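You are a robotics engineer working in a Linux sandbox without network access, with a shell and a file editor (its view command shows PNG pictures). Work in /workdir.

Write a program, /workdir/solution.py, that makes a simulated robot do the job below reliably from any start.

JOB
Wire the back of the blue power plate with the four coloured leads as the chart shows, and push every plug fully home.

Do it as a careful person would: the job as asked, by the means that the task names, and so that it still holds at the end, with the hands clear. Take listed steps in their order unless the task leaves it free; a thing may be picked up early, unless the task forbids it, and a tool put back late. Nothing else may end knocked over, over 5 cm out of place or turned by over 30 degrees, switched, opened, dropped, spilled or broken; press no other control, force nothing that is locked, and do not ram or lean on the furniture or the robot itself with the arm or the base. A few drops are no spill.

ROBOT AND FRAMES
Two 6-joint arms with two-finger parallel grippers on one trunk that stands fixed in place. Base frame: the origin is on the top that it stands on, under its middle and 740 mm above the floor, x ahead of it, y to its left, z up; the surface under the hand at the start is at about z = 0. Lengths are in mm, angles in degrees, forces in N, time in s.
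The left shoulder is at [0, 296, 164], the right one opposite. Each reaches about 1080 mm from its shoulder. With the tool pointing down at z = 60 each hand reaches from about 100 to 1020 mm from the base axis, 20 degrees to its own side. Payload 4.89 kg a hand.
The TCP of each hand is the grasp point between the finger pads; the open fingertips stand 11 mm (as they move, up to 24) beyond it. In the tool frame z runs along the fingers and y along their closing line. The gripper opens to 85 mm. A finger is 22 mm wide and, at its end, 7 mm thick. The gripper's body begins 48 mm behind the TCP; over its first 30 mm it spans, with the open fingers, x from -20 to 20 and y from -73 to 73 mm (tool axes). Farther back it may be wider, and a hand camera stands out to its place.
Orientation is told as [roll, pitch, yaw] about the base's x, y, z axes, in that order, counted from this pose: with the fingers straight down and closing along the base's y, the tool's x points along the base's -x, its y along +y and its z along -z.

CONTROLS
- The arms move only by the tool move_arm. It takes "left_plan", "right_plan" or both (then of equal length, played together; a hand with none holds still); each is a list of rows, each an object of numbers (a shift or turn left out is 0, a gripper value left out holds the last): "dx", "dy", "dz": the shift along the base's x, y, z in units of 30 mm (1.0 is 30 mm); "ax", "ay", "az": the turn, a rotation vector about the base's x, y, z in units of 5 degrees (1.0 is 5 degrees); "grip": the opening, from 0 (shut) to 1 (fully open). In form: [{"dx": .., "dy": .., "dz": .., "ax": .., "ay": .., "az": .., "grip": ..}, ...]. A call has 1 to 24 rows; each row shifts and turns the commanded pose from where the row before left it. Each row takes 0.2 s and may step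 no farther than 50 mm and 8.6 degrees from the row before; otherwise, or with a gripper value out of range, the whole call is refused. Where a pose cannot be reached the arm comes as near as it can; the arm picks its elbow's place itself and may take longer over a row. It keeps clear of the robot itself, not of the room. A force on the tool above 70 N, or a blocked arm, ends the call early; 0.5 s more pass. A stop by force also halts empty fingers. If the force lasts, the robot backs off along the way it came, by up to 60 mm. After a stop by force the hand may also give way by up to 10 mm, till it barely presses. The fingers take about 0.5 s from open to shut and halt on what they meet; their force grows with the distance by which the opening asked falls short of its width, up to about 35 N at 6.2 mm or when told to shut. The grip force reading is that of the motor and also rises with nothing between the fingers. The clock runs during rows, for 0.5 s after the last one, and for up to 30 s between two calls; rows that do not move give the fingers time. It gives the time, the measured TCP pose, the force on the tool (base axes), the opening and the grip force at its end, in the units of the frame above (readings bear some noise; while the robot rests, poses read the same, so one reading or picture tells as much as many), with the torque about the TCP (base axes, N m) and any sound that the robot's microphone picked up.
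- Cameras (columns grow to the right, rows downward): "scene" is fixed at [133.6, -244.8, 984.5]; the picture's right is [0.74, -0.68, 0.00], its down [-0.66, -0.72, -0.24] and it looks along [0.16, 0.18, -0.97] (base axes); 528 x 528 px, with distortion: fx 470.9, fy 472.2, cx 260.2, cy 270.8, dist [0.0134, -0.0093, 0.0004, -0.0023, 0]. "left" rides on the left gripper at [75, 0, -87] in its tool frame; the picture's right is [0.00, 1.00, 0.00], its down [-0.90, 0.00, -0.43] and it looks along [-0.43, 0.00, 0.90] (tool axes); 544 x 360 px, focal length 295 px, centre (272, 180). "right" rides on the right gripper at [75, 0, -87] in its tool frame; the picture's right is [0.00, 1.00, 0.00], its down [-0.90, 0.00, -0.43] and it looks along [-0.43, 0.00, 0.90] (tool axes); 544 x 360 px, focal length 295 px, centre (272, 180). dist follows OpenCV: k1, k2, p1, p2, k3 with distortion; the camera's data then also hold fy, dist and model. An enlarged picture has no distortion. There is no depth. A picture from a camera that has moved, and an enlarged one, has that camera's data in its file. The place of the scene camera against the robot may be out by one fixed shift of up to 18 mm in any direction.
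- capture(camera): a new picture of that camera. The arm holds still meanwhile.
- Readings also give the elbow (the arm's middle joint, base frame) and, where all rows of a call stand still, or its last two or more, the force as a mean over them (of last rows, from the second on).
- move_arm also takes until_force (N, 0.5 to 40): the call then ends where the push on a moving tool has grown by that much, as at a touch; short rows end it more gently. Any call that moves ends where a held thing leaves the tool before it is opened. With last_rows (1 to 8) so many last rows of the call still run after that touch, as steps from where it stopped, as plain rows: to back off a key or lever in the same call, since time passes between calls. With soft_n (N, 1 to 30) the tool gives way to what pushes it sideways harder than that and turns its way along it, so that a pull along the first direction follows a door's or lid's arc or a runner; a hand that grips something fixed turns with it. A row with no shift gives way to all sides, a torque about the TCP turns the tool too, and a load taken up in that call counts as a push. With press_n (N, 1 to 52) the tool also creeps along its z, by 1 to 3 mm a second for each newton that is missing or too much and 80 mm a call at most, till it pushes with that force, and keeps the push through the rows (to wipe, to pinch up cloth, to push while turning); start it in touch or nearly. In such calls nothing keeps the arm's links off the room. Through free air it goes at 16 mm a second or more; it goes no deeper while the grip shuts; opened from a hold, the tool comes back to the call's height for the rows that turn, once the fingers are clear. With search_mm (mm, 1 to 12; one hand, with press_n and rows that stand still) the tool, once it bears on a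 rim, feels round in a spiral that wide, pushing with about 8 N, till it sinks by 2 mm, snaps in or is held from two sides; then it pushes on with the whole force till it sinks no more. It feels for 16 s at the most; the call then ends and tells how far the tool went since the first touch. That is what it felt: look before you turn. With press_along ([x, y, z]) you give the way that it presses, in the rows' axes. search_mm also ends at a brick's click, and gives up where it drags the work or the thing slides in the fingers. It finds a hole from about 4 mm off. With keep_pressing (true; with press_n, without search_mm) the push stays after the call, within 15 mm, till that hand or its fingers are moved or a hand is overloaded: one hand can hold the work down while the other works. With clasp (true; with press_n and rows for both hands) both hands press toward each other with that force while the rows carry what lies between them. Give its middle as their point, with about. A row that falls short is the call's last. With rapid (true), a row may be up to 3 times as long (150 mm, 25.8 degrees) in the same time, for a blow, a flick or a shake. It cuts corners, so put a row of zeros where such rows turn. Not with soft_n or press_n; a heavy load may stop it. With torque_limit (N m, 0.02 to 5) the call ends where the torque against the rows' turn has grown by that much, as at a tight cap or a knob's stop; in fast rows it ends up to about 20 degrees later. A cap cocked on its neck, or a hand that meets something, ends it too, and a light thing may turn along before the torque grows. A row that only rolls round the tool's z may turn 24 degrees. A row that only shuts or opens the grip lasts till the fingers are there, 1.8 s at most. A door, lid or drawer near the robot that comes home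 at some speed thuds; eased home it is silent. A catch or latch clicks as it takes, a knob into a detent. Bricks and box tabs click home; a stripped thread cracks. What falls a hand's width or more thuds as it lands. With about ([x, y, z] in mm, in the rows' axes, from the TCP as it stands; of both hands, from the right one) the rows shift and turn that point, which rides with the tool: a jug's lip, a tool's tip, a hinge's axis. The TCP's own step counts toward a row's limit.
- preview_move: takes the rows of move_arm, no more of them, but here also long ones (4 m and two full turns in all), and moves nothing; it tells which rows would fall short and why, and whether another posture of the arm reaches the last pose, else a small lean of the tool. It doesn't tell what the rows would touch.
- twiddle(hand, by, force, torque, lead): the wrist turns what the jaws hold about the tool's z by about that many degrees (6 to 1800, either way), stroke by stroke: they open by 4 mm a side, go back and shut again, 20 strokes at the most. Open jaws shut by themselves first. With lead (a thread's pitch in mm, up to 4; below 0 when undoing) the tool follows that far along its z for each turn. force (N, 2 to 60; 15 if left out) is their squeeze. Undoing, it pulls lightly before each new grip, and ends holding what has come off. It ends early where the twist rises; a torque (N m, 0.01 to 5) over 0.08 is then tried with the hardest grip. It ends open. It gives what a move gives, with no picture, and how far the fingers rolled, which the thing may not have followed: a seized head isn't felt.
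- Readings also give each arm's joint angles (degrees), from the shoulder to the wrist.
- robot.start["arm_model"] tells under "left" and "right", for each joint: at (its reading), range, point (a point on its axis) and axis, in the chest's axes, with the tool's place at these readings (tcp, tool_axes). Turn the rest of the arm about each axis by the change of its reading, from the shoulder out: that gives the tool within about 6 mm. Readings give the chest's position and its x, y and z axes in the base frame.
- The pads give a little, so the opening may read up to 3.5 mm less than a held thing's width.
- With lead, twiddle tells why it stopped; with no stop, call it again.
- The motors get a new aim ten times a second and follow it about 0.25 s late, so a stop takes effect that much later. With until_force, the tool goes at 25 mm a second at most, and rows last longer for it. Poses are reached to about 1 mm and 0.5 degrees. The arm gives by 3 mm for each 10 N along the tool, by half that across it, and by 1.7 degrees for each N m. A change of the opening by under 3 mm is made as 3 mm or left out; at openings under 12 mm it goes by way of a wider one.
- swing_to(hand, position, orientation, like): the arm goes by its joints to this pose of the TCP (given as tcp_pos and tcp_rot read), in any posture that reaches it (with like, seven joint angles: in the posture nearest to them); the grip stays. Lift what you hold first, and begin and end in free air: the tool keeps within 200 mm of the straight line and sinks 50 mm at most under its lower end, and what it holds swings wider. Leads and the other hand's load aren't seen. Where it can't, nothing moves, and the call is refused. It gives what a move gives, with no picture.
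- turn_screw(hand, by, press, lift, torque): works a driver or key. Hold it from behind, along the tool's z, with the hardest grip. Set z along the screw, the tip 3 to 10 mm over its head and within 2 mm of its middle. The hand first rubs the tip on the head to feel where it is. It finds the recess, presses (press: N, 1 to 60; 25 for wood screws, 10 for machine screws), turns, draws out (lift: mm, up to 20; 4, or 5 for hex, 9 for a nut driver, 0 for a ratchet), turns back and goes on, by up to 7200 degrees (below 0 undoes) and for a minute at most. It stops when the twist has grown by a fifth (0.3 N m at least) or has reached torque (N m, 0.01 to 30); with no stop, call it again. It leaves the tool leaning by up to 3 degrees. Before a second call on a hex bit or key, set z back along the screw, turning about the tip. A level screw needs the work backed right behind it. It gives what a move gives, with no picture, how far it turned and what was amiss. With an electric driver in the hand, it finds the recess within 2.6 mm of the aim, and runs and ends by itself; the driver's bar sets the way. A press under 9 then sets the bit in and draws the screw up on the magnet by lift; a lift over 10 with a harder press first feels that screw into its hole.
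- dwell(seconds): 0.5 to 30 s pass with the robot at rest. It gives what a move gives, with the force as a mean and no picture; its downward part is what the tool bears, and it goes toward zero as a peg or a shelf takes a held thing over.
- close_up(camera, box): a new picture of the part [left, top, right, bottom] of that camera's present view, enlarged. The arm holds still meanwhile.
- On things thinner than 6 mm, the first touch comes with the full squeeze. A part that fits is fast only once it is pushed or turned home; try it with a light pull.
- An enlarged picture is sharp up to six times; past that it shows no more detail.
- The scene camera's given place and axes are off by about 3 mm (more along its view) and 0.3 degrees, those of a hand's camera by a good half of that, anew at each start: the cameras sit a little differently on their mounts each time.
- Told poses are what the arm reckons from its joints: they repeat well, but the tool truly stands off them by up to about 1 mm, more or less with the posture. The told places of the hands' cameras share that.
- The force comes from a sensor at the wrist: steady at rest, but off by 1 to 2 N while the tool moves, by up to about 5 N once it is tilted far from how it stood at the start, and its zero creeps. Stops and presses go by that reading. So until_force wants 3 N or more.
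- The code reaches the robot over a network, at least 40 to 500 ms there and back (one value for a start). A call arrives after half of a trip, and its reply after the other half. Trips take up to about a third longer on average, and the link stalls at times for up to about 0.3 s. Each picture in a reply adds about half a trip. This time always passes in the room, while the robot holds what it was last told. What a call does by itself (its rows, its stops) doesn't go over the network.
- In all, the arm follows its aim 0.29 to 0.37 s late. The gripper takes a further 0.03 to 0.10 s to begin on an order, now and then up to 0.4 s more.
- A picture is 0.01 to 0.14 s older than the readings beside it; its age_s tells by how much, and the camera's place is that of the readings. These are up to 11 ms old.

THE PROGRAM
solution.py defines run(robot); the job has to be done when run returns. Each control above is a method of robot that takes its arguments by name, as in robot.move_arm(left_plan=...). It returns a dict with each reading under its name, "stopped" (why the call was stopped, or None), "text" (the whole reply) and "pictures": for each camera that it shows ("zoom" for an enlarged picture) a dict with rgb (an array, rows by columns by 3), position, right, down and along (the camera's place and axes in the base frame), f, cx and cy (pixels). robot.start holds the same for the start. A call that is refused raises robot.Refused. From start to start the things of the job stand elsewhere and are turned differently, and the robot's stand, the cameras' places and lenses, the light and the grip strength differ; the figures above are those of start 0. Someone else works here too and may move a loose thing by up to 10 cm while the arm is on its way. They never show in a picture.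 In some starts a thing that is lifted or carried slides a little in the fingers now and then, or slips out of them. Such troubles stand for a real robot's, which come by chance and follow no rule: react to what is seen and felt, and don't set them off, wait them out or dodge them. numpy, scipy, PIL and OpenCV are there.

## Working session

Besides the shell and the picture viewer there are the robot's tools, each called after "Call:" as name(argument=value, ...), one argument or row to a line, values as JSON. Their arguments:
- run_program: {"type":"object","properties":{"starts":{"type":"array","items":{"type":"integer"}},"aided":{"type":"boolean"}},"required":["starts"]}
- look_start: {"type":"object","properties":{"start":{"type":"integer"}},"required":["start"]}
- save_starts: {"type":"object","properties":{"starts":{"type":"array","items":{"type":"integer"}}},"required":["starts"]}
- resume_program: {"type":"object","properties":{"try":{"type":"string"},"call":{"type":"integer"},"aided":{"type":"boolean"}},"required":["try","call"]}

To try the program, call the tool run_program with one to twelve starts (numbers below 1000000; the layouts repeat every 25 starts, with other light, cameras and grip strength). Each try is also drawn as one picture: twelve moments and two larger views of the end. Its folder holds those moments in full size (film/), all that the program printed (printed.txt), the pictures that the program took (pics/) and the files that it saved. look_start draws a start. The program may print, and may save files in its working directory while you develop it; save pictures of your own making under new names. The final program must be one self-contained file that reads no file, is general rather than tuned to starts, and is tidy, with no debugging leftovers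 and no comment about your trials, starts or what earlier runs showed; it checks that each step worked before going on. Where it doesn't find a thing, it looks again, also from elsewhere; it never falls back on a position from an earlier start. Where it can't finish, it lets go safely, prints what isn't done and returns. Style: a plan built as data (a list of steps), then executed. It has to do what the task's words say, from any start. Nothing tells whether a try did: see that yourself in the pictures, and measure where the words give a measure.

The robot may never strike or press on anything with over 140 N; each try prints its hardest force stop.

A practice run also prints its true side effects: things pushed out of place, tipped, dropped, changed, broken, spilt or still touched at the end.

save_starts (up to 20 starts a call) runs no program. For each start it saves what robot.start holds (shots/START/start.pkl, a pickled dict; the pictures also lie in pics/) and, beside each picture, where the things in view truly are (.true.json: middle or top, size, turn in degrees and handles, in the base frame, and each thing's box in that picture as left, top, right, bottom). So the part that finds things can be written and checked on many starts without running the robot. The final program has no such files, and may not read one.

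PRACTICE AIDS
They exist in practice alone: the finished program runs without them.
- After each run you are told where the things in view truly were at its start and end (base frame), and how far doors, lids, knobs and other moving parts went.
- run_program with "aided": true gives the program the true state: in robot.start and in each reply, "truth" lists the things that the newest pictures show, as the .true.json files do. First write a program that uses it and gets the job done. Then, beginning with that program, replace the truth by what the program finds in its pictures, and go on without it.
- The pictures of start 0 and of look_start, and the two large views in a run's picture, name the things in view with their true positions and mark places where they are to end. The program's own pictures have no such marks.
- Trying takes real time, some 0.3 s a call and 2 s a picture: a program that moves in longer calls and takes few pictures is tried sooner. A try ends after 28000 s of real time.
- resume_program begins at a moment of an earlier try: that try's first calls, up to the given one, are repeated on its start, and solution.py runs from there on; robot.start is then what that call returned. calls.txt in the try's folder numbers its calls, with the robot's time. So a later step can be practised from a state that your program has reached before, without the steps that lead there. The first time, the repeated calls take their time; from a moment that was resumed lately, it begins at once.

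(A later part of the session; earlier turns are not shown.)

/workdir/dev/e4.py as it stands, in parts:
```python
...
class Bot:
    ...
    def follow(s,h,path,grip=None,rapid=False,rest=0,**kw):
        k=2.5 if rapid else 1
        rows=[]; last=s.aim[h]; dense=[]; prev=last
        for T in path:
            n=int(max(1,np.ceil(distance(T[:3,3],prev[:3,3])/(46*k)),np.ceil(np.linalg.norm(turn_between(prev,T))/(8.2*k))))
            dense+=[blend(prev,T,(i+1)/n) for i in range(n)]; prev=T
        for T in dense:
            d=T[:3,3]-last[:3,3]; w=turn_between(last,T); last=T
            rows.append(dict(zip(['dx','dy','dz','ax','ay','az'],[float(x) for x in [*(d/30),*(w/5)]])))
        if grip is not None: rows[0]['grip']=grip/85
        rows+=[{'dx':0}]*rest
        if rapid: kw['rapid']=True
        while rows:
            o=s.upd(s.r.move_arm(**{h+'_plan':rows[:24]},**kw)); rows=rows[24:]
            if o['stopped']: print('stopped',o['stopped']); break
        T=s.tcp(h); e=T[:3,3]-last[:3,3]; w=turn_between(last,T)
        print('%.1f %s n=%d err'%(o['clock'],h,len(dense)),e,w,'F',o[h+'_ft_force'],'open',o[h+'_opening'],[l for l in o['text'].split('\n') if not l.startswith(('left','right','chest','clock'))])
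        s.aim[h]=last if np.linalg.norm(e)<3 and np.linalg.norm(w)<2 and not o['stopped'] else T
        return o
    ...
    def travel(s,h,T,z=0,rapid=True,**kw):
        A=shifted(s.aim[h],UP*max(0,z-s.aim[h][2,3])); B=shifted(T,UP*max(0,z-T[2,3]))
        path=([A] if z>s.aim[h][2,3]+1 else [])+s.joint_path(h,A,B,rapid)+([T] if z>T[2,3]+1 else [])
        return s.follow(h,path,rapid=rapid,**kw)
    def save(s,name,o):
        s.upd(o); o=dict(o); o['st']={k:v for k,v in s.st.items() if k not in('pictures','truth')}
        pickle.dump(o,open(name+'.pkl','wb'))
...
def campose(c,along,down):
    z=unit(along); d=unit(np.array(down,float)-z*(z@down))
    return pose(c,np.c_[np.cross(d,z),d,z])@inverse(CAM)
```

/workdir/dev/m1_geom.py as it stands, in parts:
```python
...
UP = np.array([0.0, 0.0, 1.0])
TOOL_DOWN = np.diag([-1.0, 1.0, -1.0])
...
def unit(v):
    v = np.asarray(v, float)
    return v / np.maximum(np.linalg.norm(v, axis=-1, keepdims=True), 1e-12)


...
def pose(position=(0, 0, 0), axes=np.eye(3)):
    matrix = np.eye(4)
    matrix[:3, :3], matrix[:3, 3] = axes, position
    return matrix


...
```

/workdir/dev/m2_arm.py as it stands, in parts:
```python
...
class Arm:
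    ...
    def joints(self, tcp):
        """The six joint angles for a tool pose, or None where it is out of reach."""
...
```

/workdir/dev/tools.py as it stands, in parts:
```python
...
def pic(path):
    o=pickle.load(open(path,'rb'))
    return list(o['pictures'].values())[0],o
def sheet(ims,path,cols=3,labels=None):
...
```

Call:
run_program(
  starts=[3,8,15,17,20,2],
  aided=true,
)

```text
start 3: the program ran to its end; ended at 45 s after 47 calls; force stops 0; side effects: none; picture: runs/006_start3/film.png
truly, at the start (base frame, mm): red lead middle [173.0, -4.0, 6.0]; red plug middle [168.0, -103.0, 6.0], turned -98.0 degrees; red plug middle [181.0, -26.0, 9.0], turned -179.0 degrees; green lead middle [497.0, 93.0, 14.0]; green plug middle [524.0, 106.0, 9.0], turned 50.0 degrees; green plug middle [435.0, 43.0, 6.0], turned -159.0 degrees; yellow lead middle [82.0, -235.0, 5.0]; yellow plug middle [86.0, -113.0, 6.0], turned 42.0 degrees; yellow plug middle [125.0, -286.0, 6.0], turned -23.0 degrees; black lead middle [331.0, -399.0, 18.0]; black plug middle [297.0, -363.0, 6.0], turned -70.0 degrees; black plug middle [237.0, -385.0, 6.0], turned 0.0 degrees; wiring chart middle [567.0, -154.0, 133.0], turned -100.0 degrees; light bulb middle [450.0, 248.0, 41.0], turned -98.0 degrees; shade ring middle [346.0, 227.0, 8.0], turned -98.0 degrees; cable bush middle [457.0, 338.0, 11.0], turned -98.0 degrees
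truly, at the end (base frame, mm): red lead middle [173.0, -4.0, 6.0]; red plug middle [168.0, -103.0, 6.0], turned -98.0 degrees; red plug middle [181.0, -26.0, 9.0], turned -179.0 degrees; green lead middle [497.0, 93.0, 14.0]; green plug middle [524.0, 106.0, 9.0], turned 50.0 degrees; green plug middle [435.0, 43.0, 6.0], turned -159.0 degrees; yellow lead middle [82.0, -235.0, 5.0]; yellow plug middle [86.0, -113.0, 6.0], turned 42.0 degrees; yellow plug middle [125.0, -286.0, 6.0], turned -23.0 degrees; black lead middle [331.0, -399.0, 18.0]; black plug middle [297.0, -363.0, 6.0], turned -70.0 degrees; black plug middle [237.0, -385.0, 6.0], turned 0.0 degrees; wiring chart middle [567.0, -154.0, 133.0], turned -100.0 degrees; light bulb middle [450.0, 248.0, 41.0], turned -98.0 degrees; clamped power plate middle [268.0, -113.0, 25.0], turned -98.0 degrees; shade ring middle [346.0, 227.0, 8.0], turned -98.0 degrees
plate [233.71 -96.25  30.  ]
1.4 right n=3 err [ 0.1  0.2 -0.1] [ 0.02 -0.54  0.  ] F [0.1, -0.1, 0.3] open 85.1 []
3.0 left n=3 err [-0.12 -0.25  0.59] [-0.   -0.06  0.  ] F [1.6, -1.4, -0.4] open 85.1 []
4.5 left n=2 err [-0.12  0.25 -0.41] [-0.    0.04 -0.  ] F [1.8, -0.2, 0.3] open 85.1 []
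6.3 left n=3 err [-0.02 -0.15  0.29] [ 0.   -0.06 -0.  ] F [1.6, 0.1, -0.5] open 85.1 []
7.8 left n=2 err [-0.22 -0.25 -0.61] [0.18 0.04 0.01] F [1.1, 0.0, -0.4] open 85.1 []
11.6 left n=10 err [ 1.1 -0.2  0. ] [ 0.06  0.13 -0.  ] F [-0.3, -0.8, -0.8] open 85.1 []
13.6 right n=5 err [-0.22  0.25 -0.41] [0.09 0.04 0.06] F [1.7, -2.0, -0.3] open 85.1 []
15.1 right n=2 err [-0.32 -0.25 -0.21] [ 0.18 -0.06 -0.09] F [1.3, -1.5, -0.8] open 85.1 []
8
16.6 right n=2 err [-0.41 -0.2   0.09] [ 0.27  0.14 -0.03] F [1.5, -0.4, -0.8] open 85.1 []
18.1 right n=2 err [0.37 0.1  0.29] [-0.09 -0.1  -0.05] F [1.9, 1.3, -0.8] open 85.1 []
19.7 right n=2 err [0.29 0.1  0.09] [-0.    0.24  0.  ] F [0.9, -1.9, -0.8] open 85.1 []
21.2 right n=2 err [-0.03 -0.3   0.29] [-0.27 -0.23 -0.1 ] F [1.9, 0.8, -1.7] open 85.1 []
23.3 right n=6 err [ 0.1  1.2 -0.2] [ 0.5  -0.08  0.1 ] F [-0.4, -0.2, -0.2] open 85.1 []
27.4 left n=14 err [104.39  38.4   83.89] [-2.99 -1.88  1.97] F [0.6, 0.0, 0.1] open 85.1 []
29.4 left n=3 err [129.02  84.11  78.53] [-25.43  12.98 -34.93] F [0.5, 0.3, -0.2] open 85.1 []
30.9 left n=2 err [-0.01  0.    0.39] [-0.09 -0.16  0.14] F [0.0, -0.4, -0.7] open 85.1 []
32.3 left n=2 err [ 6.87 14.8   0.49] [-6.47  2.27  0.74] F [1.5, -0.6, -1.0] open 85.1 []
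33.8 left n=2 err [ 0.09 -0.3   0.29] [ 0.09 -0.16 -0.04] F [0.5, -0.1, 0.2] open 85.1 []
35.3 left n=2 err [-0.43 -0.7   0.09] [-0.16 -0.31 -0.32] F [2.0, -1.0, -1.7] open 85.1 []
36.8 left n=2 err [-0.01 -0.2   0.79] [-0.18 -0.06 -0.01] F [0.6, -0.9, 0.4] open 85.1 []
38.5 left n=2 err [-0.33 -1.    0.39] [ 0.09  0.02 -0.21] F [2.1, -0.5, -1.0] open 85.1 []
40.6 left n=5 err [-0.01 -0.2   0.49] [ 0.27  0.14 -0.03] F [1.1, 0.1, 0.6] open 85.1 []
42.1 left n=2 err [-0.33 -0.6  -0.61] [-0.12  0.1  -0.25] F [2.2, -0.3, -1.5] open 85.1 []
43.6 left n=2 err [ 0.09 -0.1   0.19] [-0.09  0.04 -0.06] F [0.8, -0.2, 0.1] open 85.1 []
45.3 left n=2 err [ 0.27 -0.47  0.04] [-0.13  0.2  -0.15] F [1.6, -1.2, -0.8] open 85.1 []

start 8: the program ran to its end; ended at 70 s after 47 calls; force stops 0; side effects: none; picture: runs/006_start8/film.png
truly, at the start (base frame, mm): red lead middle [494.0, -11.0, 8.0]; red plug middle [484.0, -127.0, 7.0], turned 88.0 degrees; red plug middle [458.0, 3.0, 8.0], turned 26.0 degrees; green lead middle [250.0, -22.0, 20.0]; green plug middle [225.0, -21.0, 7.0], turned -179.0 degrees; yellow lead middle [332.0, -274.0, 31.0]; yellow plug middle [410.0, -258.0, 7.0], turned -46.0 degrees; yellow plug middle [250.0, -274.0, 7.0], turned -166.0 degrees; black lead middle [350.0, -332.0, 8.0]; black plug middle [354.0, -362.0, 6.0], turned -69.0 degrees; black plug middle [288.0, -374.0, 6.0], turned -157.0 degrees; light bulb middle [493.0, 264.0, 41.0], turned -97.0 degrees; wiring chart middle [621.0, -115.0, 133.0], turned -98.0 degrees; cable bush middle [499.0, 354.0, 11.0], turned -97.0 degrees; shade ring middle [390.0, 240.0, 8.0], turned -97.0 degrees; lamp holder middle [409.0, 319.0, 24.0], turned -97.0 degrees
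truly, at the end (base frame, mm): red lead middle [494.0, -11.0, 8.0]; red plug middle [484.0, -127.0, 7.0], turned 88.0 degrees; red plug middle [458.0, 3.0, 8.0], turned 26.0 degrees; green lead middle [250.0, -22.0, 20.0]; green plug middle [225.0, -21.0, 7.0], turned -179.0 degrees; green plug middle [170.0, -57.0, 6.0], turned -53.0 degrees; yellow lead middle [332.0, -274.0, 31.0]; yellow plug middle [410.0, -258.0, 7.0], turned -46.0 degrees; yellow plug middle [250.0, -274.0, 7.0], turned -166.0 degrees; black lead middle [350.0, -332.0, 8.0]; black plug middle [354.0, -362.0, 6.0], turned -69.0 degrees; black plug middle [288.0, -374.0, 6.0], turned -157.0 degrees; wiring chart middle [621.0, -115.0, 133.0], turned -98.0 degrees; clamped power plate middle [331.0, -95.0, 25.0], turned -97.0 degrees; shade ring middle [390.0, 240.0, 8.0], turned -97.0 degrees; light bulb middle [493.0, 264.0, 41.0], turned -97.0 degrees
plate [308.97 -87.39  30.  ]
1.9 right n=5 err [-0.7 -0.4  0.3] [ 0.5  -0.39  0.  ] F [0.1, -0.3, -0.5] open 85.1 []
4.0 left n=3 err [ 0.02 -0.61  0.19] [-0.09  0.04  0.14] F [0.2, -0.6, 0.4] open 85.1 []
6.4 left n=2 err [-0.18  0.09  0.19] [-0.09  0.04  0.14] F [0.6, -0.6, 0.2] open 85.1 []
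8.9 left n=3 err [-0.38 -0.41 -0.21] [-0.   -0.16 -0.1 ] F [-0.3, -0.8, 0.9] open 85.1 []
12.8 left n=10 err [-0.4 -0.8  0.1] [-0.09 -0.03  0.2 ] F [0.2, 0.0, -0.2] open 85.1 []
15.8 right n=8 err [-0.68  0.29  0.39] [-0.09 -0.16 -0.16] F [0.0, -0.8, 0.0] open 85.1 []
18.3 right n=3 err [-0.78 -0.61  0.19] [ 0.18 -0.16 -0.29] F [-0.2, -0.5, -0.3] open 85.1 []
20.6 right n=2 err [-0.68 -0.01  0.29] [ 0.18 -0.16 -0.39] F [0.2, -0.3, 0.0] open 85.1 []
8
23.0 right n=2 err [-0.71 -0.    0.79] [ 0.    0.14 -0.1 ] F [-0.4, 0.1, 0.2] open 85.1 []
25.4 right n=2 err [0.07 0.2  0.39] [ 0.02 -0.19 -0.08] F [0.6, 0.1, -1.2] open 85.1 []
27.9 right n=2 err [-0.21  0.4  -0.41] [-0.   -0.16  0.  ] F [-0.2, -0.3, -0.6] open 85.1 []
30.3 right n=2 err [-0.63 -0.2   0.29] [ 0.13 -0.27 -0.01] F [0.2, 1.0, -0.9] open 85.1 []
32.6 right n=2 err [-0.91  0.1   0.39] [-0.09 -0.16 -0.06] F [-0.3, -1.0, -0.4] open 85.1 []
35.9 right n=8 err [-0.2  0.5  0.2] [ 0.66 -0.24 -0.2 ] F [-0.3, 0.4, -0.5] open 85.1 []
40.6 left n=14 err [24.92 12.21 63.83] [-0.7   0.19 -0.23] F [0.2, -0.5, -0.2] open 85.1 []
44.0 left n=3 err [-1.91 -0.7   0.89] [ 0.18 -0.06 -0.09] F [-0.4, -0.6, 0.2] open 85.1 []
47.9 left n=5 err [-1.33  0.24  0.49] [-0.1   0.   -0.12] F [-0.2, -0.3, 0.3] open 85.1 []
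51.0 left n=6 err [-1.11 -0.1   0.39] [ 0.09 -0.06 -0.04] F [-0.7, -0.8, 0.6] open 85.1 []
53.6 left n=3 err [-1.08 -0.37  0.68] [ 0.27 -0.17  0.05] F [-0.1, -0.3, 0.1] open 85.1 []
56.4 left n=4 err [-1.21  0.    0.49] [ 0.09 -0.06  0.06] F [-0.8, -0.5, 0.4] open 85.1 []
58.7 left n=2 err [-1.43 -0.4   0.29] [ 0.11 -0.17 -0.31] F [-0.2, -0.2, 0.2] open 85.1 []
61.1 left n=2 err [-1.31  0.1   0.29] [-0.   -0.16  0.  ] F [-0.3, -1.1, 0.6] open 85.1 []
63.4 left n=2 err [-1.63 -0.6  -0.11] [ 0.03 -0.29 -0.18] F [-0.5, -0.5, 0.5] open 85.1 []
66.4 left n=5 err [-0.71 -0.2   0.39] [-0.09  0.04  0.14] F [-0.3, -0.8, 0.8] open 85.1 []
68.8 left n=2 err [-1.43 -0.9  -0.11] [ 0.13 -0.27 -0.11] F [-0.6, -0.8, -0.3] open 85.1 []

start 15: the program ran to its end; ended at 40 s after 46 calls; force stops 0; side effects: none; picture: runs/006_start15/film.png
truly, at the start (base frame, mm): red lead middle [346.0, 165.0, 14.0]; red plug middle [300.0, 142.0, 6.0], turned 103.0 degrees; red plug middle [303.0, 102.0, 6.0], turned 43.0 degrees; green lead middle [463.0, 106.0, 11.0]; green plug middle [460.0, 59.0, 6.0], turned -161.0 degrees; green plug middle [361.0, 136.0, 6.0], turned 76.0 degrees; yellow lead middle [261.0, -349.0, 15.0]; yellow plug middle [269.0, -295.0, 6.0], turned -152.0 degrees; yellow plug middle [291.0, -442.0, 6.0], turned -94.0 degrees; black lead middle [320.0, -384.0, 16.0]; black plug middle [267.0, -362.0, 6.0], turned -95.0 degrees; black plug middle [287.0, -496.0, 6.0], turned -62.0 degrees; wiring chart middle [654.0, -158.0, 133.0], turned -88.0 degrees; light bulb middle [468.0, 226.0, 41.0], turned -89.0 degrees; clamped power plate middle [357.0, -152.0, 25.0], turned -89.0 degrees; shade ring middle [369.0, 188.0, 8.0], turned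 -89.0 degrees
truly, at the end (base frame, mm): red lead middle [346.0, 165.0, 14.0]; red plug middle [300.0, 142.0, 6.0], turned 103.0 degrees; red plug middle [303.0, 102.0, 6.0], turned 43.0 degrees; green lead middle [463.0, 106.0, 11.0]; green plug middle [361.0, 136.0, 6.0], turned 76.0 degrees; yellow lead middle [261.0, -349.0, 15.0]; yellow plug middle [269.0, -295.0, 6.0], turned -152.0 degrees; yellow plug middle [291.0, -442.0, 6.0], turned -94.0 degrees; black lead middle [320.0, -384.0, 16.0]; black plug middle [267.0, -362.0, 6.0], turned -95.0 degrees; black plug middle [287.0, -496.0, 6.0], turned -62.0 degrees; selector knob middle [275.0, 186.0, 11.0], turned -64.0 degrees; shade ring middle [369.0, 188.0, 8.0], turned -89.0 degrees; knurled nut middle [297.0, 252.0, 9.0], turned -89.0 degrees; knurled nut middle [237.0, 250.0, 9.0], turned -89.0 degrees; light bulb middle [468.0, 226.0, 41.0], turned -89.0 degrees
plate [ 316.12 -119.96   30.  ]
1.2 right n=2 err [ 0.5  0.8 -0.5] [-0.09  0.35  0.1 ] F [-0.4, 0.3, -0.3] open 85.1 []
2.5 left n=2 err [-0.03 -0.14  0.09] [0.09 0.04 0.06] F [-0.3, 0.5, 0.7] open 85.1 []
4.2 left n=2 err [-0.53  0.66 -0.11] [ 0.09 -0.06  0.06] F [0.3, 0.0, 0.1] open 85.1 []
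5.9 left n=3 err [-0.73  0.46  0.09] [ 0.18 -0.06 -0.09] F [-0.1, 0.5, 0.5] open 85.1 []
8.8 left n=10 err [-0.8  0.1  0.4] [-0.27 -0.42  0.1 ] F [0.0, 0.2, 0.0] open 85.1 []
11.2 right n=7 err [-0.23  0.56  0.29] [-0.36 -0.06  0.07] F [0.5, -1.9, -0.4] open 85.1 []
12.9 right n=3 err [ 0.57 -0.34  0.29] [ 0.27  0.04 -0.23] F [0.5, -0.5, -0.6] open 85.1 []
14.4 right n=2 err [-0.13  0.16 -0.41] [ 0.27 -0.06 -0.23] F [1.1, -1.5, -0.5] open 85.1 []
8
16.1 right n=3 err [-0.41  0.2   0.09] [ 0.18 -0.06 -0.09] F [0.5, -1.0, -0.3] open 85.1 []
17.6 right n=2 err [ 0.17 -0.1   0.39] [-0.08 -0.2   0.05] F [1.5, -1.2, -0.5] open 85.1 []
19.2 right n=2 err [ 0.39  0.3  -0.01] [-0.    0.04  0.  ] F [0.3, -0.9, -1.1] open 85.1 []
20.7 right n=2 err [0.27 0.1  0.29] [-0.05 -0.4  -0.05] F [1.1, -0.8, 0.0] open 85.1 []
22.2 right n=2 err [-0.41  0.5  -0.01] [-0.09 -0.06 -0.16] F [0.9, -1.2, -0.4] open 85.1 []
23.7 right n=2 err [ 0.37 -0.1  -0.51] [ 0.1  -0.07 -0.31] F [1.4, -0.6, -0.5] open 85.1 []
25.2 right n=2 err [-0.21  0.6   0.49] [-0.09  0.04  0.04] F [1.0, -1.4, -0.4] open 85.1 []
26.7 right n=2 err [0.47 0.8  0.19] [ 0.11 -0.17 -0.11] F [0.8, -0.8, -0.1] open 85.1 []
29.2 right n=7 err [ 0.29 -0.2  -0.01] [ 0.    0.04 -0.1 ] F [0.4, -1.2, 0.0] open 85.1 []
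30.8 right n=2 err [-0.13  0.    0.09] [-0.17 -0.21 -0.02] F [1.2, -1.1, -0.2] open 85.1 []
32.4 right n=2 err [ 0.19  0.   -0.31] [-0.09 -0.26  0.04] F [0.8, -1.7, -0.7] open 85.1 []
34.0 right n=2 err [-0.23  0.3   0.09] [-0.19 -0.12  0.08] F [0.8, -1.2, 0.1] open 85.1 []
35.5 right n=2 err [ 0.09  0.5  -0.51] [-0.27  0.14 -0.17] F [0.2, -1.9, -0.8] open 85.1 []
37.0 right n=2 err [ 0.37  0.5  -0.01] [ 0.3  -0.15  0.04] F [1.1, -1.3, -0.7] open 85.1 []
38.6 right n=2 err [-0.01  0.2  -0.21] [ 0.   -0.16  0.1 ] F [0.5, -1.3, -0.4] open 85.1 []
40.1 right n=2 err [ 0.27 -0.1  -0.31] [ 0.   -0.09  0.12] F [1.2, -0.4, -0.1] open 85.1 []

start 17: the program ran to its end; ended at 55 s after 47 calls; force stops 1, the hardest at 96 N; side effects: none; picture: runs/006_start17/film.png
truly, at the start (base frame, mm): red lead middle [356.0, -365.0, 12.0]; red plug middle [446.0, -452.0, 8.0], turned -70.0 degrees; red plug middle [244.0, -312.0, 6.0], turned -119.0 degrees; green lead middle [278.0, -394.0, 9.0]; green plug middle [191.0, -521.0, 6.0], turned 87.0 degrees; green plug middle [398.0, -347.0, 8.0], turned 44.0 degrees; yellow lead middle [193.0, -820.0, 20.0]; yellow plug middle [135.0, -775.0, 6.0], turned -1.0 degrees; yellow plug middle [197.0, -790.0, 6.0], turned -113.0 degrees; black lead middle [466.0, -685.0, 5.0]; black plug middle [464.0, -588.0, 7.0], turned 9.0 degrees; black plug middle [456.0, -651.0, 9.0], turned 41.0 degrees; light bulb middle [459.0, -141.0, 41.0], turned -90.0 degrees; cable bush middle [454.0, -51.0, 11.0], turned -90.0 degrees; cable bush middle [454.0, 9.0, 11.0], turned -90.0 degrees; voltmeter middle [369.0, -6.0, 17.0], turned -110.0 degrees
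truly, at the end (base frame, mm): red lead middle [356.0, -365.0, 12.0]; red plug middle [446.0, -452.0, 8.0], turned -70.0 degrees; red plug middle [244.0, -312.0, 6.0], turned -119.0 degrees; green lead middle [278.0, -394.0, 9.0]; green plug middle [191.0, -521.0, 6.0], turned 87.0 degrees; green plug middle [398.0, -347.0, 8.0], turned 44.0 degrees; yellow lead middle [193.0, -820.0, 20.0]; yellow plug middle [135.0, -775.0, 6.0], turned -1.0 degrees; yellow plug middle [197.0, -790.0, 6.0], turned -113.0 degrees; black lead middle [466.0, -685.0, 5.0]; black plug middle [464.0, -588.0, 7.0], turned 9.0 degrees; black plug middle [456.0, -651.0, 9.0], turned 41.0 degrees; selector knob middle [265.0, -176.0, 11.0], turned -65.0 degrees; shade ring middle [359.0, -176.0, 8.0], turned -90.0 degrees; clamped power plate middle [339.0, -516.0, 25.0], turned -90.0 degrees; knurled nut middle [289.0, -111.0, 9.0], turned -90.0 degrees
'stops so far: 1, the hardest at 96 N']
15.5 right n=3 err [ 0.35 -0.13 -0.61] [ 0.18 -0.06  0.01] F [-0.2, -0.7, 0.5] open 85.1 ['stops so far: 1, the hardest at 96 N']
17.2 right n=2 err [-0.05 -0.63 -0.21] [ 0.09 -0.16  0.06] F [0.2, 0.1, 0.7] open 85.1 ['stops so far: 1, the hardest at 96 N']
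8
19.1 right n=2 err [-0.61 -0.2  -0.21] [ 0.09 -0.06  0.06] F [-0.1, -0.5, 1.2] open 85.1 ['stops so far: 1, the hardest at 96 N']
20.9 right n=2 err [-0.03 -0.2  -0.41] [ 0.32 -0.24  0.14] F [0.1, -0.4, -0.4] open 85.1 ['stops so far: 1, the hardest at 96 N']
22.7 right n=2 err [ 0.29  0.2  -0.51] [ 0.09 -0.26  0.16] F [-0.6, -0.7, 0.7] open 85.1 ['stops so far: 1, the hardest at 96 N']
24.5 right n=2 err [-0.53 -0.2  -0.31] [ 0.06 -0.48  0.02] F [0.2, -0.5, -0.6] open 85.1 ['stops so far: 1, the hardest at 96 N']
27.1 right n=6 err [ 0.09  0.5  -0.51] [ 0.09 -0.16  0.26] F [-0.2, -0.1, 1.5] open 85.1 ['stops so far: 1, the hardest at 96 N']
28.9 right n=2 err [-0.33 -0.1  -0.01] [ 0.21 -0.16  0.07] F [0.2, -0.3, -0.3] open 85.1 ['stops so far: 1, the hardest at 96 N']
31.6 right n=2 err [-0.01  0.9  -1.11] [ 0.27 -0.26  0.17] F [0.0, -0.4, 1.0] open 85.1 ['stops so far: 1, the hardest at 96 N']
33.4 right n=2 err [-0.23  0.23 -0.46] [ 0.22 -0.26 -0.13] F [0.1, -0.3, -0.3] open 85.1 ['stops so far: 1, the hardest at 96 N']
36.4 right n=4 err [ 0.28 -0.22 -0.21] [0.02 0.03 0.3 ] F [-0.3, 0.0, 0.5] open 85.1 ['stops so far: 1, the hardest at 96 N']
38.3 right n=3 err [-0.03 -0.2  -1.01] [ 0.11 -0.17 -0.11] F [0.0, -0.2, -0.5] open 85.1 ['stops so far: 1, the hardest at 96 N']
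40.6 right n=5 err [-0.71 -0.7  -0.61] [ 0.18  0.14 -0.09] F [-0.2, -0.3, 1.4] open 85.1 ['stops so far: 1, the hardest at 96 N']
42.4 right n=2 err [ 0.07 -0.6  -0.31] [ 0.22 -0.26  0.07] F [0.1, -0.1, 0.0] open 85.1 ['stops so far: 1, the hardest at 96 N']
44.2 right n=2 err [-0.11 -0.3  -1.11] [ 0.09 -0.16  0.26] F [-0.5, -0.3, 0.7] open 85.1 ['stops so far: 1, the hardest at 96 N']
45.9 right n=2 err [-0.23 -0.5  -0.81] [ 0.33 -0.34 -0.26] F [-0.1, 0.2, -0.1] open 85.1 ['stops so far: 1, the hardest at 96 N']
47.9 right n=2 err [-0.21 -0.6  -0.81] [ 0.18 -0.36  0.01] F [-0.1, -0.1, 0.9] open 85.1 ['stops so far: 1, the hardest at 96 N']
50.5 right n=7 err [-0.2 -1.  -0.6] [ 0.12 -0.26  0.2 ] F [-0.5, 0.3, -0.3] open 85.1 ['stops so far: 1, the hardest at 96 N']
54.1 left n=14 err [45.02 20.71 70.93] [-1.21  0.01 -0.3 ] F [0.0, 0.0, -0.2] open 81.9 ['stops so far: 1, the hardest at 96 N']

start 20: the program ran to its end; ended at 42 s after 46 calls; force stops 0; side effects: none; picture: runs/006_start20/film.png
truly, at the start (base frame, mm): red lead middle [329.0, 140.0, 5.0]; red plug middle [230.0, 165.0, 11.0], turned -82.0 degrees; red plug middle [423.0, 93.0, 7.0], turned -101.0 degrees; green lead middle [364.0, 252.0, 10.0]; green plug middle [300.0, 290.0, 6.0], turned 146.0 degrees; green plug middle [402.0, 152.0, 6.0], turned 161.0 degrees; yellow lead middle [295.0, -243.0, 12.0]; yellow plug middle [282.0, -162.0, 6.0], turned -124.0 degrees; yellow plug middle [288.0, -200.0, 6.0], turned 164.0 degrees; black lead middle [225.0, -112.0, 3.0]; black plug middle [298.0, -272.0, 6.0], turned 109.0 degrees; black plug middle [181.0, 42.0, 6.0], turned -89.0 degrees; wiring chart middle [638.0, -49.0, 133.0], turned -78.0 degrees; light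 bulb middle [389.0, 389.0, 41.0], turned -79.0 degrees
truly, at the end (base frame, mm): red lead middle [329.0, 140.0, 5.0]; red plug middle [230.0, 165.0, 11.0], turned -82.0 degrees; red plug middle [423.0, 93.0, 7.0], turned -101.0 degrees; green lead middle [364.0, 252.0, 10.0]; green plug middle [300.0, 290.0, 6.0], turned 146.0 degrees; green plug middle [402.0, 152.0, 6.0], turned 161.0 degrees; yellow lead middle [295.0, -243.0, 12.0]; yellow plug middle [282.0, -162.0, 6.0], turned -124.0 degrees; yellow plug middle [288.0, -200.0, 6.0], turned 164.0 degrees; black lead middle [225.0, -112.0, 3.0]; black plug middle [298.0, -272.0, 6.0], turned 109.0 degrees; black plug middle [181.0, 42.0, 6.0], turned -89.0 degrees; shade ring middle [298.0, 336.0, 8.0], turned -79.0 degrees; selector knob middle [205.0, 319.0, 11.0], turned -54.0 degrees; light bulb middle [389.0, 389.0, 41.0], turned -79.0 degrees; knurled nut middle [217.0, 387.0, 9.0], turned -79.0 degrees
plate [302.4   -3.18  30.  ]
1.9 right n=6 err [-0.7 -0.2  0.4] [ 0.18 -0.38 -0.1 ] F [0.7, -0.1, -0.2] open 85.3 []
3.2 left n=2 err [-0.21  0.28  0.59] [-0.09 -0.16 -0.16] F [0.2, 0.2, -0.8] open 85.3 []
5.4 left n=2 err [0.39 0.18 0.49] [-0.09 -0.06 -0.16] F [0.6, -0.3, -1.1] open 85.3 []
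7.8 left n=3 err [-0.41  0.08  0.19] [ 0.    0.14 -0.  ] F [0.1, 0.5, -0.6] open 85.3 []
9.2 left n=2 err [-0.61 -0.02 -0.21] [-0.    0.24 -0.  ] F [-0.3, 0.8, -0.7] open 85.3 []
12.6 left n=9 err [ 1.7 -0.3  0. ] [ 0.13 -0.06 -0.1 ] F [-0.1, 0.7, 0.1] open 85.3 []
14.7 right n=6 err [-0.31 -0.12  0.19] [-0.27 -0.06 -0.17] F [0.1, -0.4, -0.4] open 85.3 []
16.1 right n=2 err [-0.51 -0.22  0.29] [-0.   -0.06 -0.3 ] F [0.6, -0.2, 0.0] open 85.3 []
8
17.4 right n=2 err [ 0.09 -0.2   0.99] [-0.09  0.04 -0.26] F [0.5, 0.1, 0.4] open 85.3 []
18.8 right n=2 err [-0.13 -0.2   0.39] [ 0.02 -0.19  0.02] F [0.4, 1.6, 0.0] open 85.3 []
21.0 right n=2 err [ 0.29 -1.4   0.09] [ 0.09 -0.16 -0.24] F [0.8, 0.1, 0.1] open 85.3 []
23.3 right n=2 err [ 0.17 -0.1   0.69] [-0.11 -0.    0.05] F [0.5, 1.1, -0.8] open 85.3 []
24.6 right n=2 err [-0.41  0.1   0.19] [-0.18 -0.06  0.09] F [1.0, -0.1, -0.5] open 85.3 []
26.0 right n=2 err [-0.43  0.2   0.59] [ 0.19 -0.06  0.07] F [0.4, 1.1, 0.1] open 85.3 []
28.0 right n=5 err [-0.01 -0.1   0.89] [-0.09 -0.06 -0.06] F [0.4, 0.1, -0.5] open 85.3 []
29.3 right n=2 err [-0.73 -0.2  -0.11] [ 0.19 -0.06  0.07] F [0.0, 1.3, 0.6] open 85.3 []
31.3 right n=5 err [-0.41 -0.1  -0.11] [ 0.    0.34 -0.  ] F [1.2, 1.3, -0.6] open 85.3 []
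32.8 right n=2 err [-0.73  0.2   0.49] [ 0.11 -0.17 -0.01] F [1.1, 0.5, 0.1] open 85.3 []
34.3 right n=2 err [-0.61  0.1  -0.31] [-0.18  0.04 -0.11] F [0.3, 0.5, -0.2] open 85.3 []
35.7 right n=2 err [ 0.07 -0.3   0.19] [ 0.18  0.04 -0.03] F [0.4, 1.4, -0.4] open 85.3 []
37.2 right n=2 err [-0.01  0.1  -0.21] [ 0.   -0.06  0.2 ] F [0.8, 0.3, -0.6] open 85.3 []
38.6 right n=2 err [-0.13 -0.3  -0.01] [0.06 0.22 0.09] F [0.1, 0.9, -0.1] open 85.3 []
40.5 right n=4 err [-0.31 -0.4   0.39] [0.18 0.14 0.21] F [1.3, 0.5, -0.2] open 85.3 []
41.9 right n=2 err [ 0.07 -0.3   0.59] [ 0.21 -0.16 -0.03] F [0.4, 1.0, 0.2] open 85.3 []

start 2: the program ran to its end; ended at 59 s after 47 calls; force stops 0; side effects: none; picture: runs/006_start2/film.png
truly, at the start (base frame, mm): red lead middle [255.0, 75.0, 5.0]; red plug middle [301.0, 105.0, 6.0], turned -23.0 degrees; red plug middle [311.0, 67.0, 6.0], turned 104.0 degrees; green lead middle [553.0, -141.0, 19.0]; green plug middle [503.0, -140.0, 6.0], turned -101.0 degrees; green plug middle [497.0, -250.0, 6.0], turned 27.0 degrees; yellow lead middle [335.0, -364.0, 18.0]; yellow plug middle [293.0, -331.0, 6.0], turned 19.0 degrees; yellow plug middle [297.0, -375.0, 6.0], turned -144.0 degrees; black lead middle [338.0, -366.0, 11.0]; black plug middle [227.0, -350.0, 6.0], turned -161.0 degrees; black plug middle [301.0, -462.0, 6.0], turned -135.0 degrees; clamped power plate middle [374.0, -183.0, 25.0], turned -85.0 degrees; shade ring middle [367.0, 157.0, 8.0], turned -85.0 degrees; light bulb middle [463.0, 200.0, 41.0], turned -85.0 degrees; selector knob middle [273.0, 150.0, 11.0], turned -60.0 degrees
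truly, at the end (base frame, mm): red lead middle [255.0, 75.0, 5.0]; red plug middle [301.0, 105.0, 6.0], turned -23.0 degrees; red plug middle [311.0, 67.0, 6.0], turned 104.0 degrees; green lead middle [553.0, -141.0, 19.0]; green plug middle [503.0, -140.0, 6.0], turned -101.0 degrees; green plug middle [497.0, -250.0, 6.0], turned 27.0 degrees; yellow lead middle [335.0, -364.0, 18.0]; yellow plug middle [293.0, -331.0, 6.0], turned 19.0 degrees; yellow plug middle [297.0, -375.0, 6.0], turned -144.0 degrees; black lead middle [338.0, -366.0, 11.0]; black plug middle [227.0, -350.0, 6.0], turned -161.0 degrees; black plug middle [301.0, -462.0, 6.0], turned -135.0 degrees; selector knob middle [273.0, 150.0, 11.0], turned -60.0 degrees; shade ring middle [367.0, 157.0, 8.0], turned -85.0 degrees; knurled nut middle [292.0, 216.0, 9.0], turned -85.0 degrees; knurled nut middle [232.0, 212.0, 9.0], turned -85.0 degrees
plate [ 341.58 -167.87   30.  ]
1.7 right n=4 err [-0.5 -0.   0.3] [ 0.25 -0.2   0.2 ] F [-0.2, -0.8, -0.1] open 85.0 []
3.2 left n=2 err [-0.39 -0.13 -0.41] [-0.18 -0.06 -0.01] F [0.7, -1.2, 0.7] open 85.0 []
5.3 left n=2 err [-0.19 -0.03  0.39] [-0.09 -0.06  0.04] F [1.3, -1.2, 0.6] open 85.0 []
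7.4 left n=3 err [-0.79 -0.23  0.09] [-0.   -0.06 -0.1 ] F [1.3, -0.5, 1.3] open 85.0 []
11.0 left n=11 err [-0.  -0.2  0.5] [-0.33 -0.55 -0.  ] F [0.1, -0.3, 0.4] open 85.0 []
13.6 right n=7 err [-0.59  0.37  0.59] [-0.27 -0.16  0.03] F [-0.1, -1.1, -0.2] open 85.0 []
15.8 right n=3 err [-0.09 -0.73  0.29] [-0.   -0.16 -0.2 ] F [-0.3, 0.2, 0.9] open 85.0 []
17.8 right n=2 err [-0.39 -0.23 -0.21] [-0.09 -0.16 -0.16] F [0.0, -0.8, -0.1] open 85.0 []
8
19.7 right n=2 err [-0.31  0.2   0.59] [-0.09 -0.06 -0.16] F [0.1, -1.3, 0.1] open 85.0 []
21.6 right n=2 err [-0.43  0.   -0.11] [ 0.13 -0.27 -0.21] F [0.2, 0.0, -0.3] open 85.0 []
23.6 right n=2 err [-0.81  0.4  -0.31] [-0.09  0.04  0.04] F [0.4, -0.7, 0.1] open 85.0 []
25.5 right n=2 err [-0.03  0.2   0.39] [-0.08 -0.2  -0.25] F [-0.5, 0.1, 0.4] open 85.0 []
27.4 right n=2 err [-0.31 -0.4   0.49] [-0.09 -0.46  0.04] F [-0.1, -0.2, 0.1] open 85.0 []
30.2 right n=7 err [-0.   0.6 -0.6] [ 0.28 -0.1  -0.  ] F [-0.3, -0.7, -0.3] open 85.0 []
34.7 left n=15 err [117.37  52.54  81.39] [ 0.62  0.47 -3.99] F [0.7, 0.5, 0.0] open 85.0 []
38.2 left n=5 err [-1.21 -0.   -0.11] [ 0.18 -0.26  0.01] F [0.9, -1.2, 1.5] open 85.0 []
39.8 left n=5 err [ 37.17  30.74 -10.41] [-11.06  23.37 -68.86] F [0.8, -0.4, 0.8] open 85.0 []
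42.1 left n=4 err [0.58 0.62 0.39] [ 0.24 -0.14  0.06] F [0.3, 0.0, 0.4] open 85.0 []
44.3 left n=3 err [-0.23  0.44  0.09] [ 0.04  0.18 -0.11] F [0.5, 0.4, 0.4] open 85.0 []
46.8 left n=5 err [0.19 0.6  0.39] [-0.09 -0.16  0.04] F [1.3, -1.1, 0.5] open 85.0 []
49.4 left n=5 err [-0.03 -0.36  0.49] [-0.08  0.1   0.29] F [0.6, 1.0, -0.1] open 85.0 []
52.3 left n=7 err [-0.11  0.4   0.19] [ 0.    0.14 -0.  ] F [1.0, -1.2, 1.1] open 85.0 []
54.2 left n=2 err [ 0.07 -0.1   0.69] [ 0.03 -0.29 -0.08] F [2.1, -1.0, 0.7] open 85.0 []
56.2 left n=2 err [0.49 0.3  0.09] [ 0.09  0.04 -0.04] F [1.0, -1.5, 0.7] open 85.0 []
58.1 left n=2 err [0.17 0.3  0.09] [ 0.29 -0.05 -0.16] F [1.7, -1.0, 1.3] open 85.0 []
```

```bash
cd /workdir/dev; head -12 ../runs/006_start17/printed.txt | cut -c1-400; head -12 ../runs/006_start17/calls.txt; python3 -c "
from tools import *
import glob
fs=sorted(glob.glob('../runs/006_start17/film/*.png'))[:6]; print(fs)
ims=[np.array(Image.open(f).convert('RGB')) for f in fs]; print(ims[0].shape)
ims=[cv2.resize(i,(500,int(500*i.shape[0]/i.shape[1]))) for i in ims]
sheet(ims,'../v/t.png',3,[f[-10:] for f in fs])
"
```

```text
plate [ 304.64 -551.97   30.  ]
2.0 right n=2 err [-0.6 -0.8 -0.1] [-0.03 -0.09  0.1 ] F [-0.2, 0.1, -0.1] open 85.1 []
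stopped stopped in row 10 (left hand): the force on the tool passed its limit at 96 N (the readings are from after the stop); the commanded pose is now the measured one
4.8 left n=10 err [ 87.6 -59.8  -8.2] [-0.73 -0.67 -2.9 ] F [0.9, -2.6, 0.2] open 81.6 ['stops so far: 1, the hardest at 96 N', 'stopped in row 10 (left hand): the force on the tool passed its limit at 96 N (the readings are from after the stop); the commanded pose is now the measured one']
6.9 right n=5 err [-0.15 -0.53 -0.71] [ 0.   -0.06  0.3 ] F [-0.1, -0.5, 0.8] open 85.1 ['stops so far: 1, the hardest at 96 N']
9.5 right n=2 err [ 0.65 -0.13  0.29] [ 0.18 -0.06  0.11] F [0.0, -0.3, 1.0] open 85.1 ['stops so far: 1, the hardest at 96 N']
11.4 right n=3 err [-0.65 -0.33 -0.21] [ 0.27 -0.16 -0.03] F [-0.1, 0.0, 1.0] open 85.1 ['stops so far: 1, the hardest at 96 N']
13.4 right n=2 err [ 0.05 -0.53 -0.61] [0.09 0.04 0.16] F [-0.7, -0.4, 0.9] open 85.1 ['stops so far: 1, the hardest at 96 N']
15.5 right n=3 err [ 0.35 -0.13 -0.61] [ 0.18 -0.06  0.01] F [-0.2, -0.7, 0.5] open 85.1 ['stops so far: 1, the hardest at 96 N']
17.2 right n=2 err [-0.05 -0.63 -0.21] [ 0.09 -0.16  0.06] F [0.2, 0.1, 0.7] open 85.1 ['stops so far: 1, the hardest at 96 N']
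8
19.1 right n=2 err [-0.61 -0.2  -0.21] [ 0.09 -0.06  0.06] F [-0.1, -0.5, 1.2] open 85.1 ['stops so far: 1, the hardest at 96 N']
1 2.0 s move_arm
2 4.8 s move_arm
3 6.9 s move_arm
4 7.1 s capture
5 9.5 s move_arm
6 9.7 s capture
7 11.4 s move_arm
8 11.7 s capture
9 13.4 s move_arm
10 13.6 s capture
11 15.5 s move_arm
12 15.7 s capture
['../runs/006_start17/film/00_0s.png', '../runs/006_start17/film/01_7s.png', '../runs/006_start17/film/02_13s.png', '../runs/006_start17/film/03_13s.png', '../runs/006_start17/film/04_19s.png', '../runs/006_start17/film/05_24s.png']
(400, 640, 3)
```

View /workdir/v/t.png

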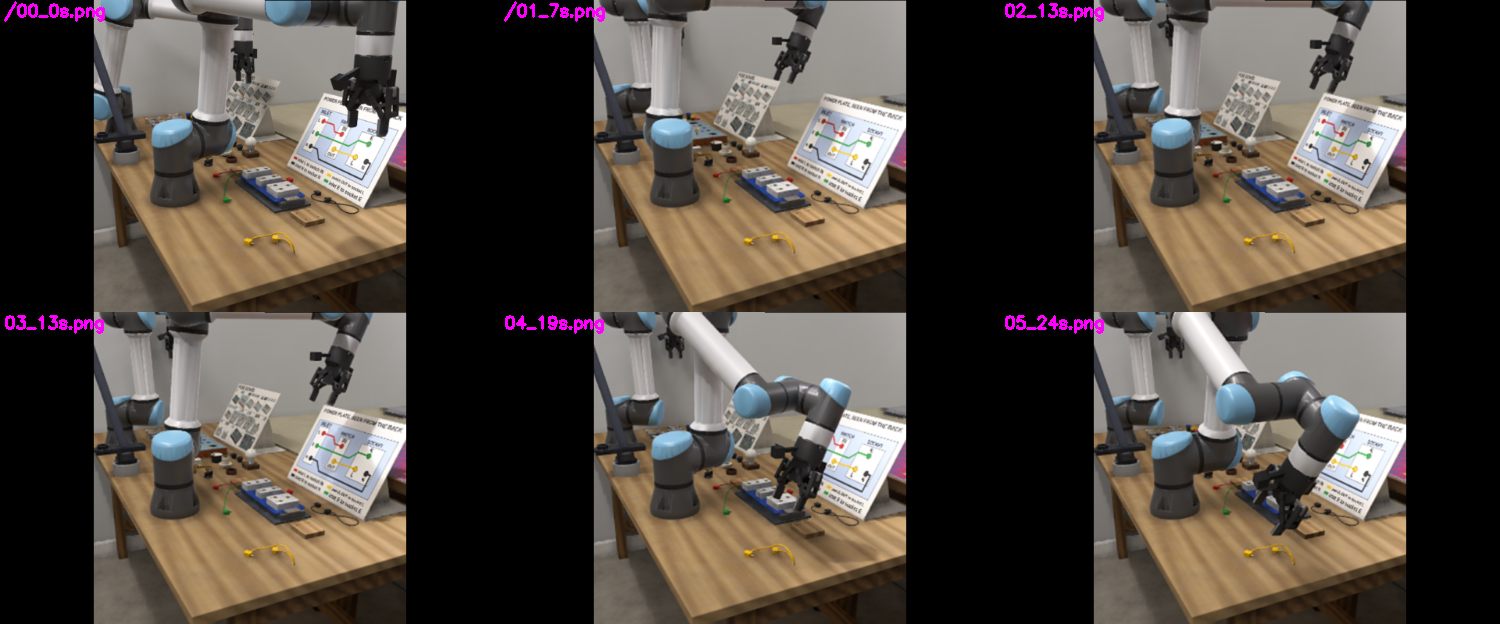

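```bash
cd /workdir/dev; sed -i "s/        print('%.1f %s n=%d err'/        log('%.1f %s n=%d err'/" e4.py; cat >> e4.py <<'EOF'
def log(*a):
    with open('log.txt','a') as f: print(*a,file=f)
EOF
cat > e5run.py <<'EOF'
def run(robot):
    b=Bot(robot)
    b.travel('left',pose([420,250,420],TOOL_DOWN),z=330)
    b.travel('right',pose([420,-600,420],TOOL_DOWN),z=330)
    k=0
    for h,c,al in [('left',[400,100,520],[0,1,-0.45]),('left',[450,200,520],[-1,-0.5,-0.7]),('left',[420,250,520],[1,0.3,-0.4]),('right',[400,-500,520],[0,-1,-0.45]),('right',[450,-200,520],[-1,0.4,-0.8])]:
        al=unit(al); T=campose(c,al,UP)
        if al[0]<-0.3: T=campose(c,al,-UP)
        if b.arms[h].joints(T) is None: print('no',c); continue
        b.travel(h,T,rapid=False,rest=1); b.save('r%d'%k,robot.capture(camera=h)); k+=1
        if k==3: b.travel('left',pose([420,350,420],TOOL_DOWN),rapid=False)
    o=robot.preview_move(right_plan=[{'dx':-15,'dy':5,'dz':-10}]); print(o.keys(),o['text'])
EOF
cat m1_geom.py m2_arm.py e4.py e5run.py > ../solution.py;  python3 -c "
from tools import *
n=['s%d'%i for i in range(6)]
sheet([pic(f'../runs/006_start{s}/{k}.pkl')[0]['rgb'] for s in (15,17) for k in n[:6]][:9],'../v/t.png',3)
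"
```

```text
(no output)
```

Call:
run_program(
  starts=[17],
)

```text
start 17: the program ran to its end; ended at 31 s after 14 calls; force stops 0; side effects: none; picture: runs/007_start17/film.png
truly, at the start (base frame, mm): red lead middle [356.0, -365.0, 12.0]; red plug middle [446.0, -452.0, 8.0], turned -70.0 degrees; red plug middle [244.0, -312.0, 6.0], turned -119.0 degrees; green lead middle [278.0, -394.0, 9.0]; green plug middle [191.0, -521.0, 6.0], turned 87.0 degrees; green plug middle [398.0, -347.0, 8.0], turned 44.0 degrees; yellow lead middle [193.0, -820.0, 20.0]; yellow plug middle [135.0, -775.0, 6.0], turned -1.0 degrees; yellow plug middle [197.0, -790.0, 6.0], turned -113.0 degrees; black lead middle [466.0, -685.0, 5.0]; black plug middle [464.0, -588.0, 7.0], turned 9.0 degrees; black plug middle [456.0, -651.0, 9.0], turned 41.0 degrees; light bulb middle [459.0, -141.0, 41.0], turned -90.0 degrees; cable bush middle [454.0, -51.0, 11.0], turned -90.0 degrees; cable bush middle [454.0, 9.0, 11.0], turned -90.0 degrees; voltmeter middle [369.0, -6.0, 17.0], turned -110.0 degrees
truly, at the end (base frame, mm): red lead middle [356.0, -365.0, 12.0]; red plug middle [446.0, -452.0, 8.0], turned -70.0 degrees; red plug middle [244.0, -312.0, 6.0], turned -119.0 degrees; green lead middle [278.0, -394.0, 9.0]; green plug middle [191.0, -521.0, 6.0], turned 87.0 degrees; yellow lead middle [193.0, -820.0, 20.0]; yellow plug middle [135.0, -775.0, 6.0], turned -1.0 degrees; yellow plug middle [197.0, -790.0, 6.0], turned -113.0 degrees; black lead middle [466.0, -685.0, 5.0]; black plug middle [464.0, -588.0, 7.0], turned 9.0 degrees; black plug middle [456.0, -651.0, 9.0], turned 41.0 degrees; light bulb middle [459.0,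 -141.0, 41.0], turned -90.0 degrees; fuse board leaflet middle [628.0, 224.0, 133.0], turned -90.0 degrees; lamp holder middle [369.0, -96.0, 24.0], turned -90.0 degrees; shade ring middle [359.0, -176.0, 8.0], turned -90.0 degrees; fuse board middle [334.0, 224.0, 35.0], turned -90.0 degrees
dict_keys(['stopped', 'text', 'right hand would fall short', 'pictures']) right hand would fall short: row 1 (row 1: the arm would meet the robot's body; short by 79.0 mm and 0.0 degrees; no clear posture reaches the last pose from here)
```

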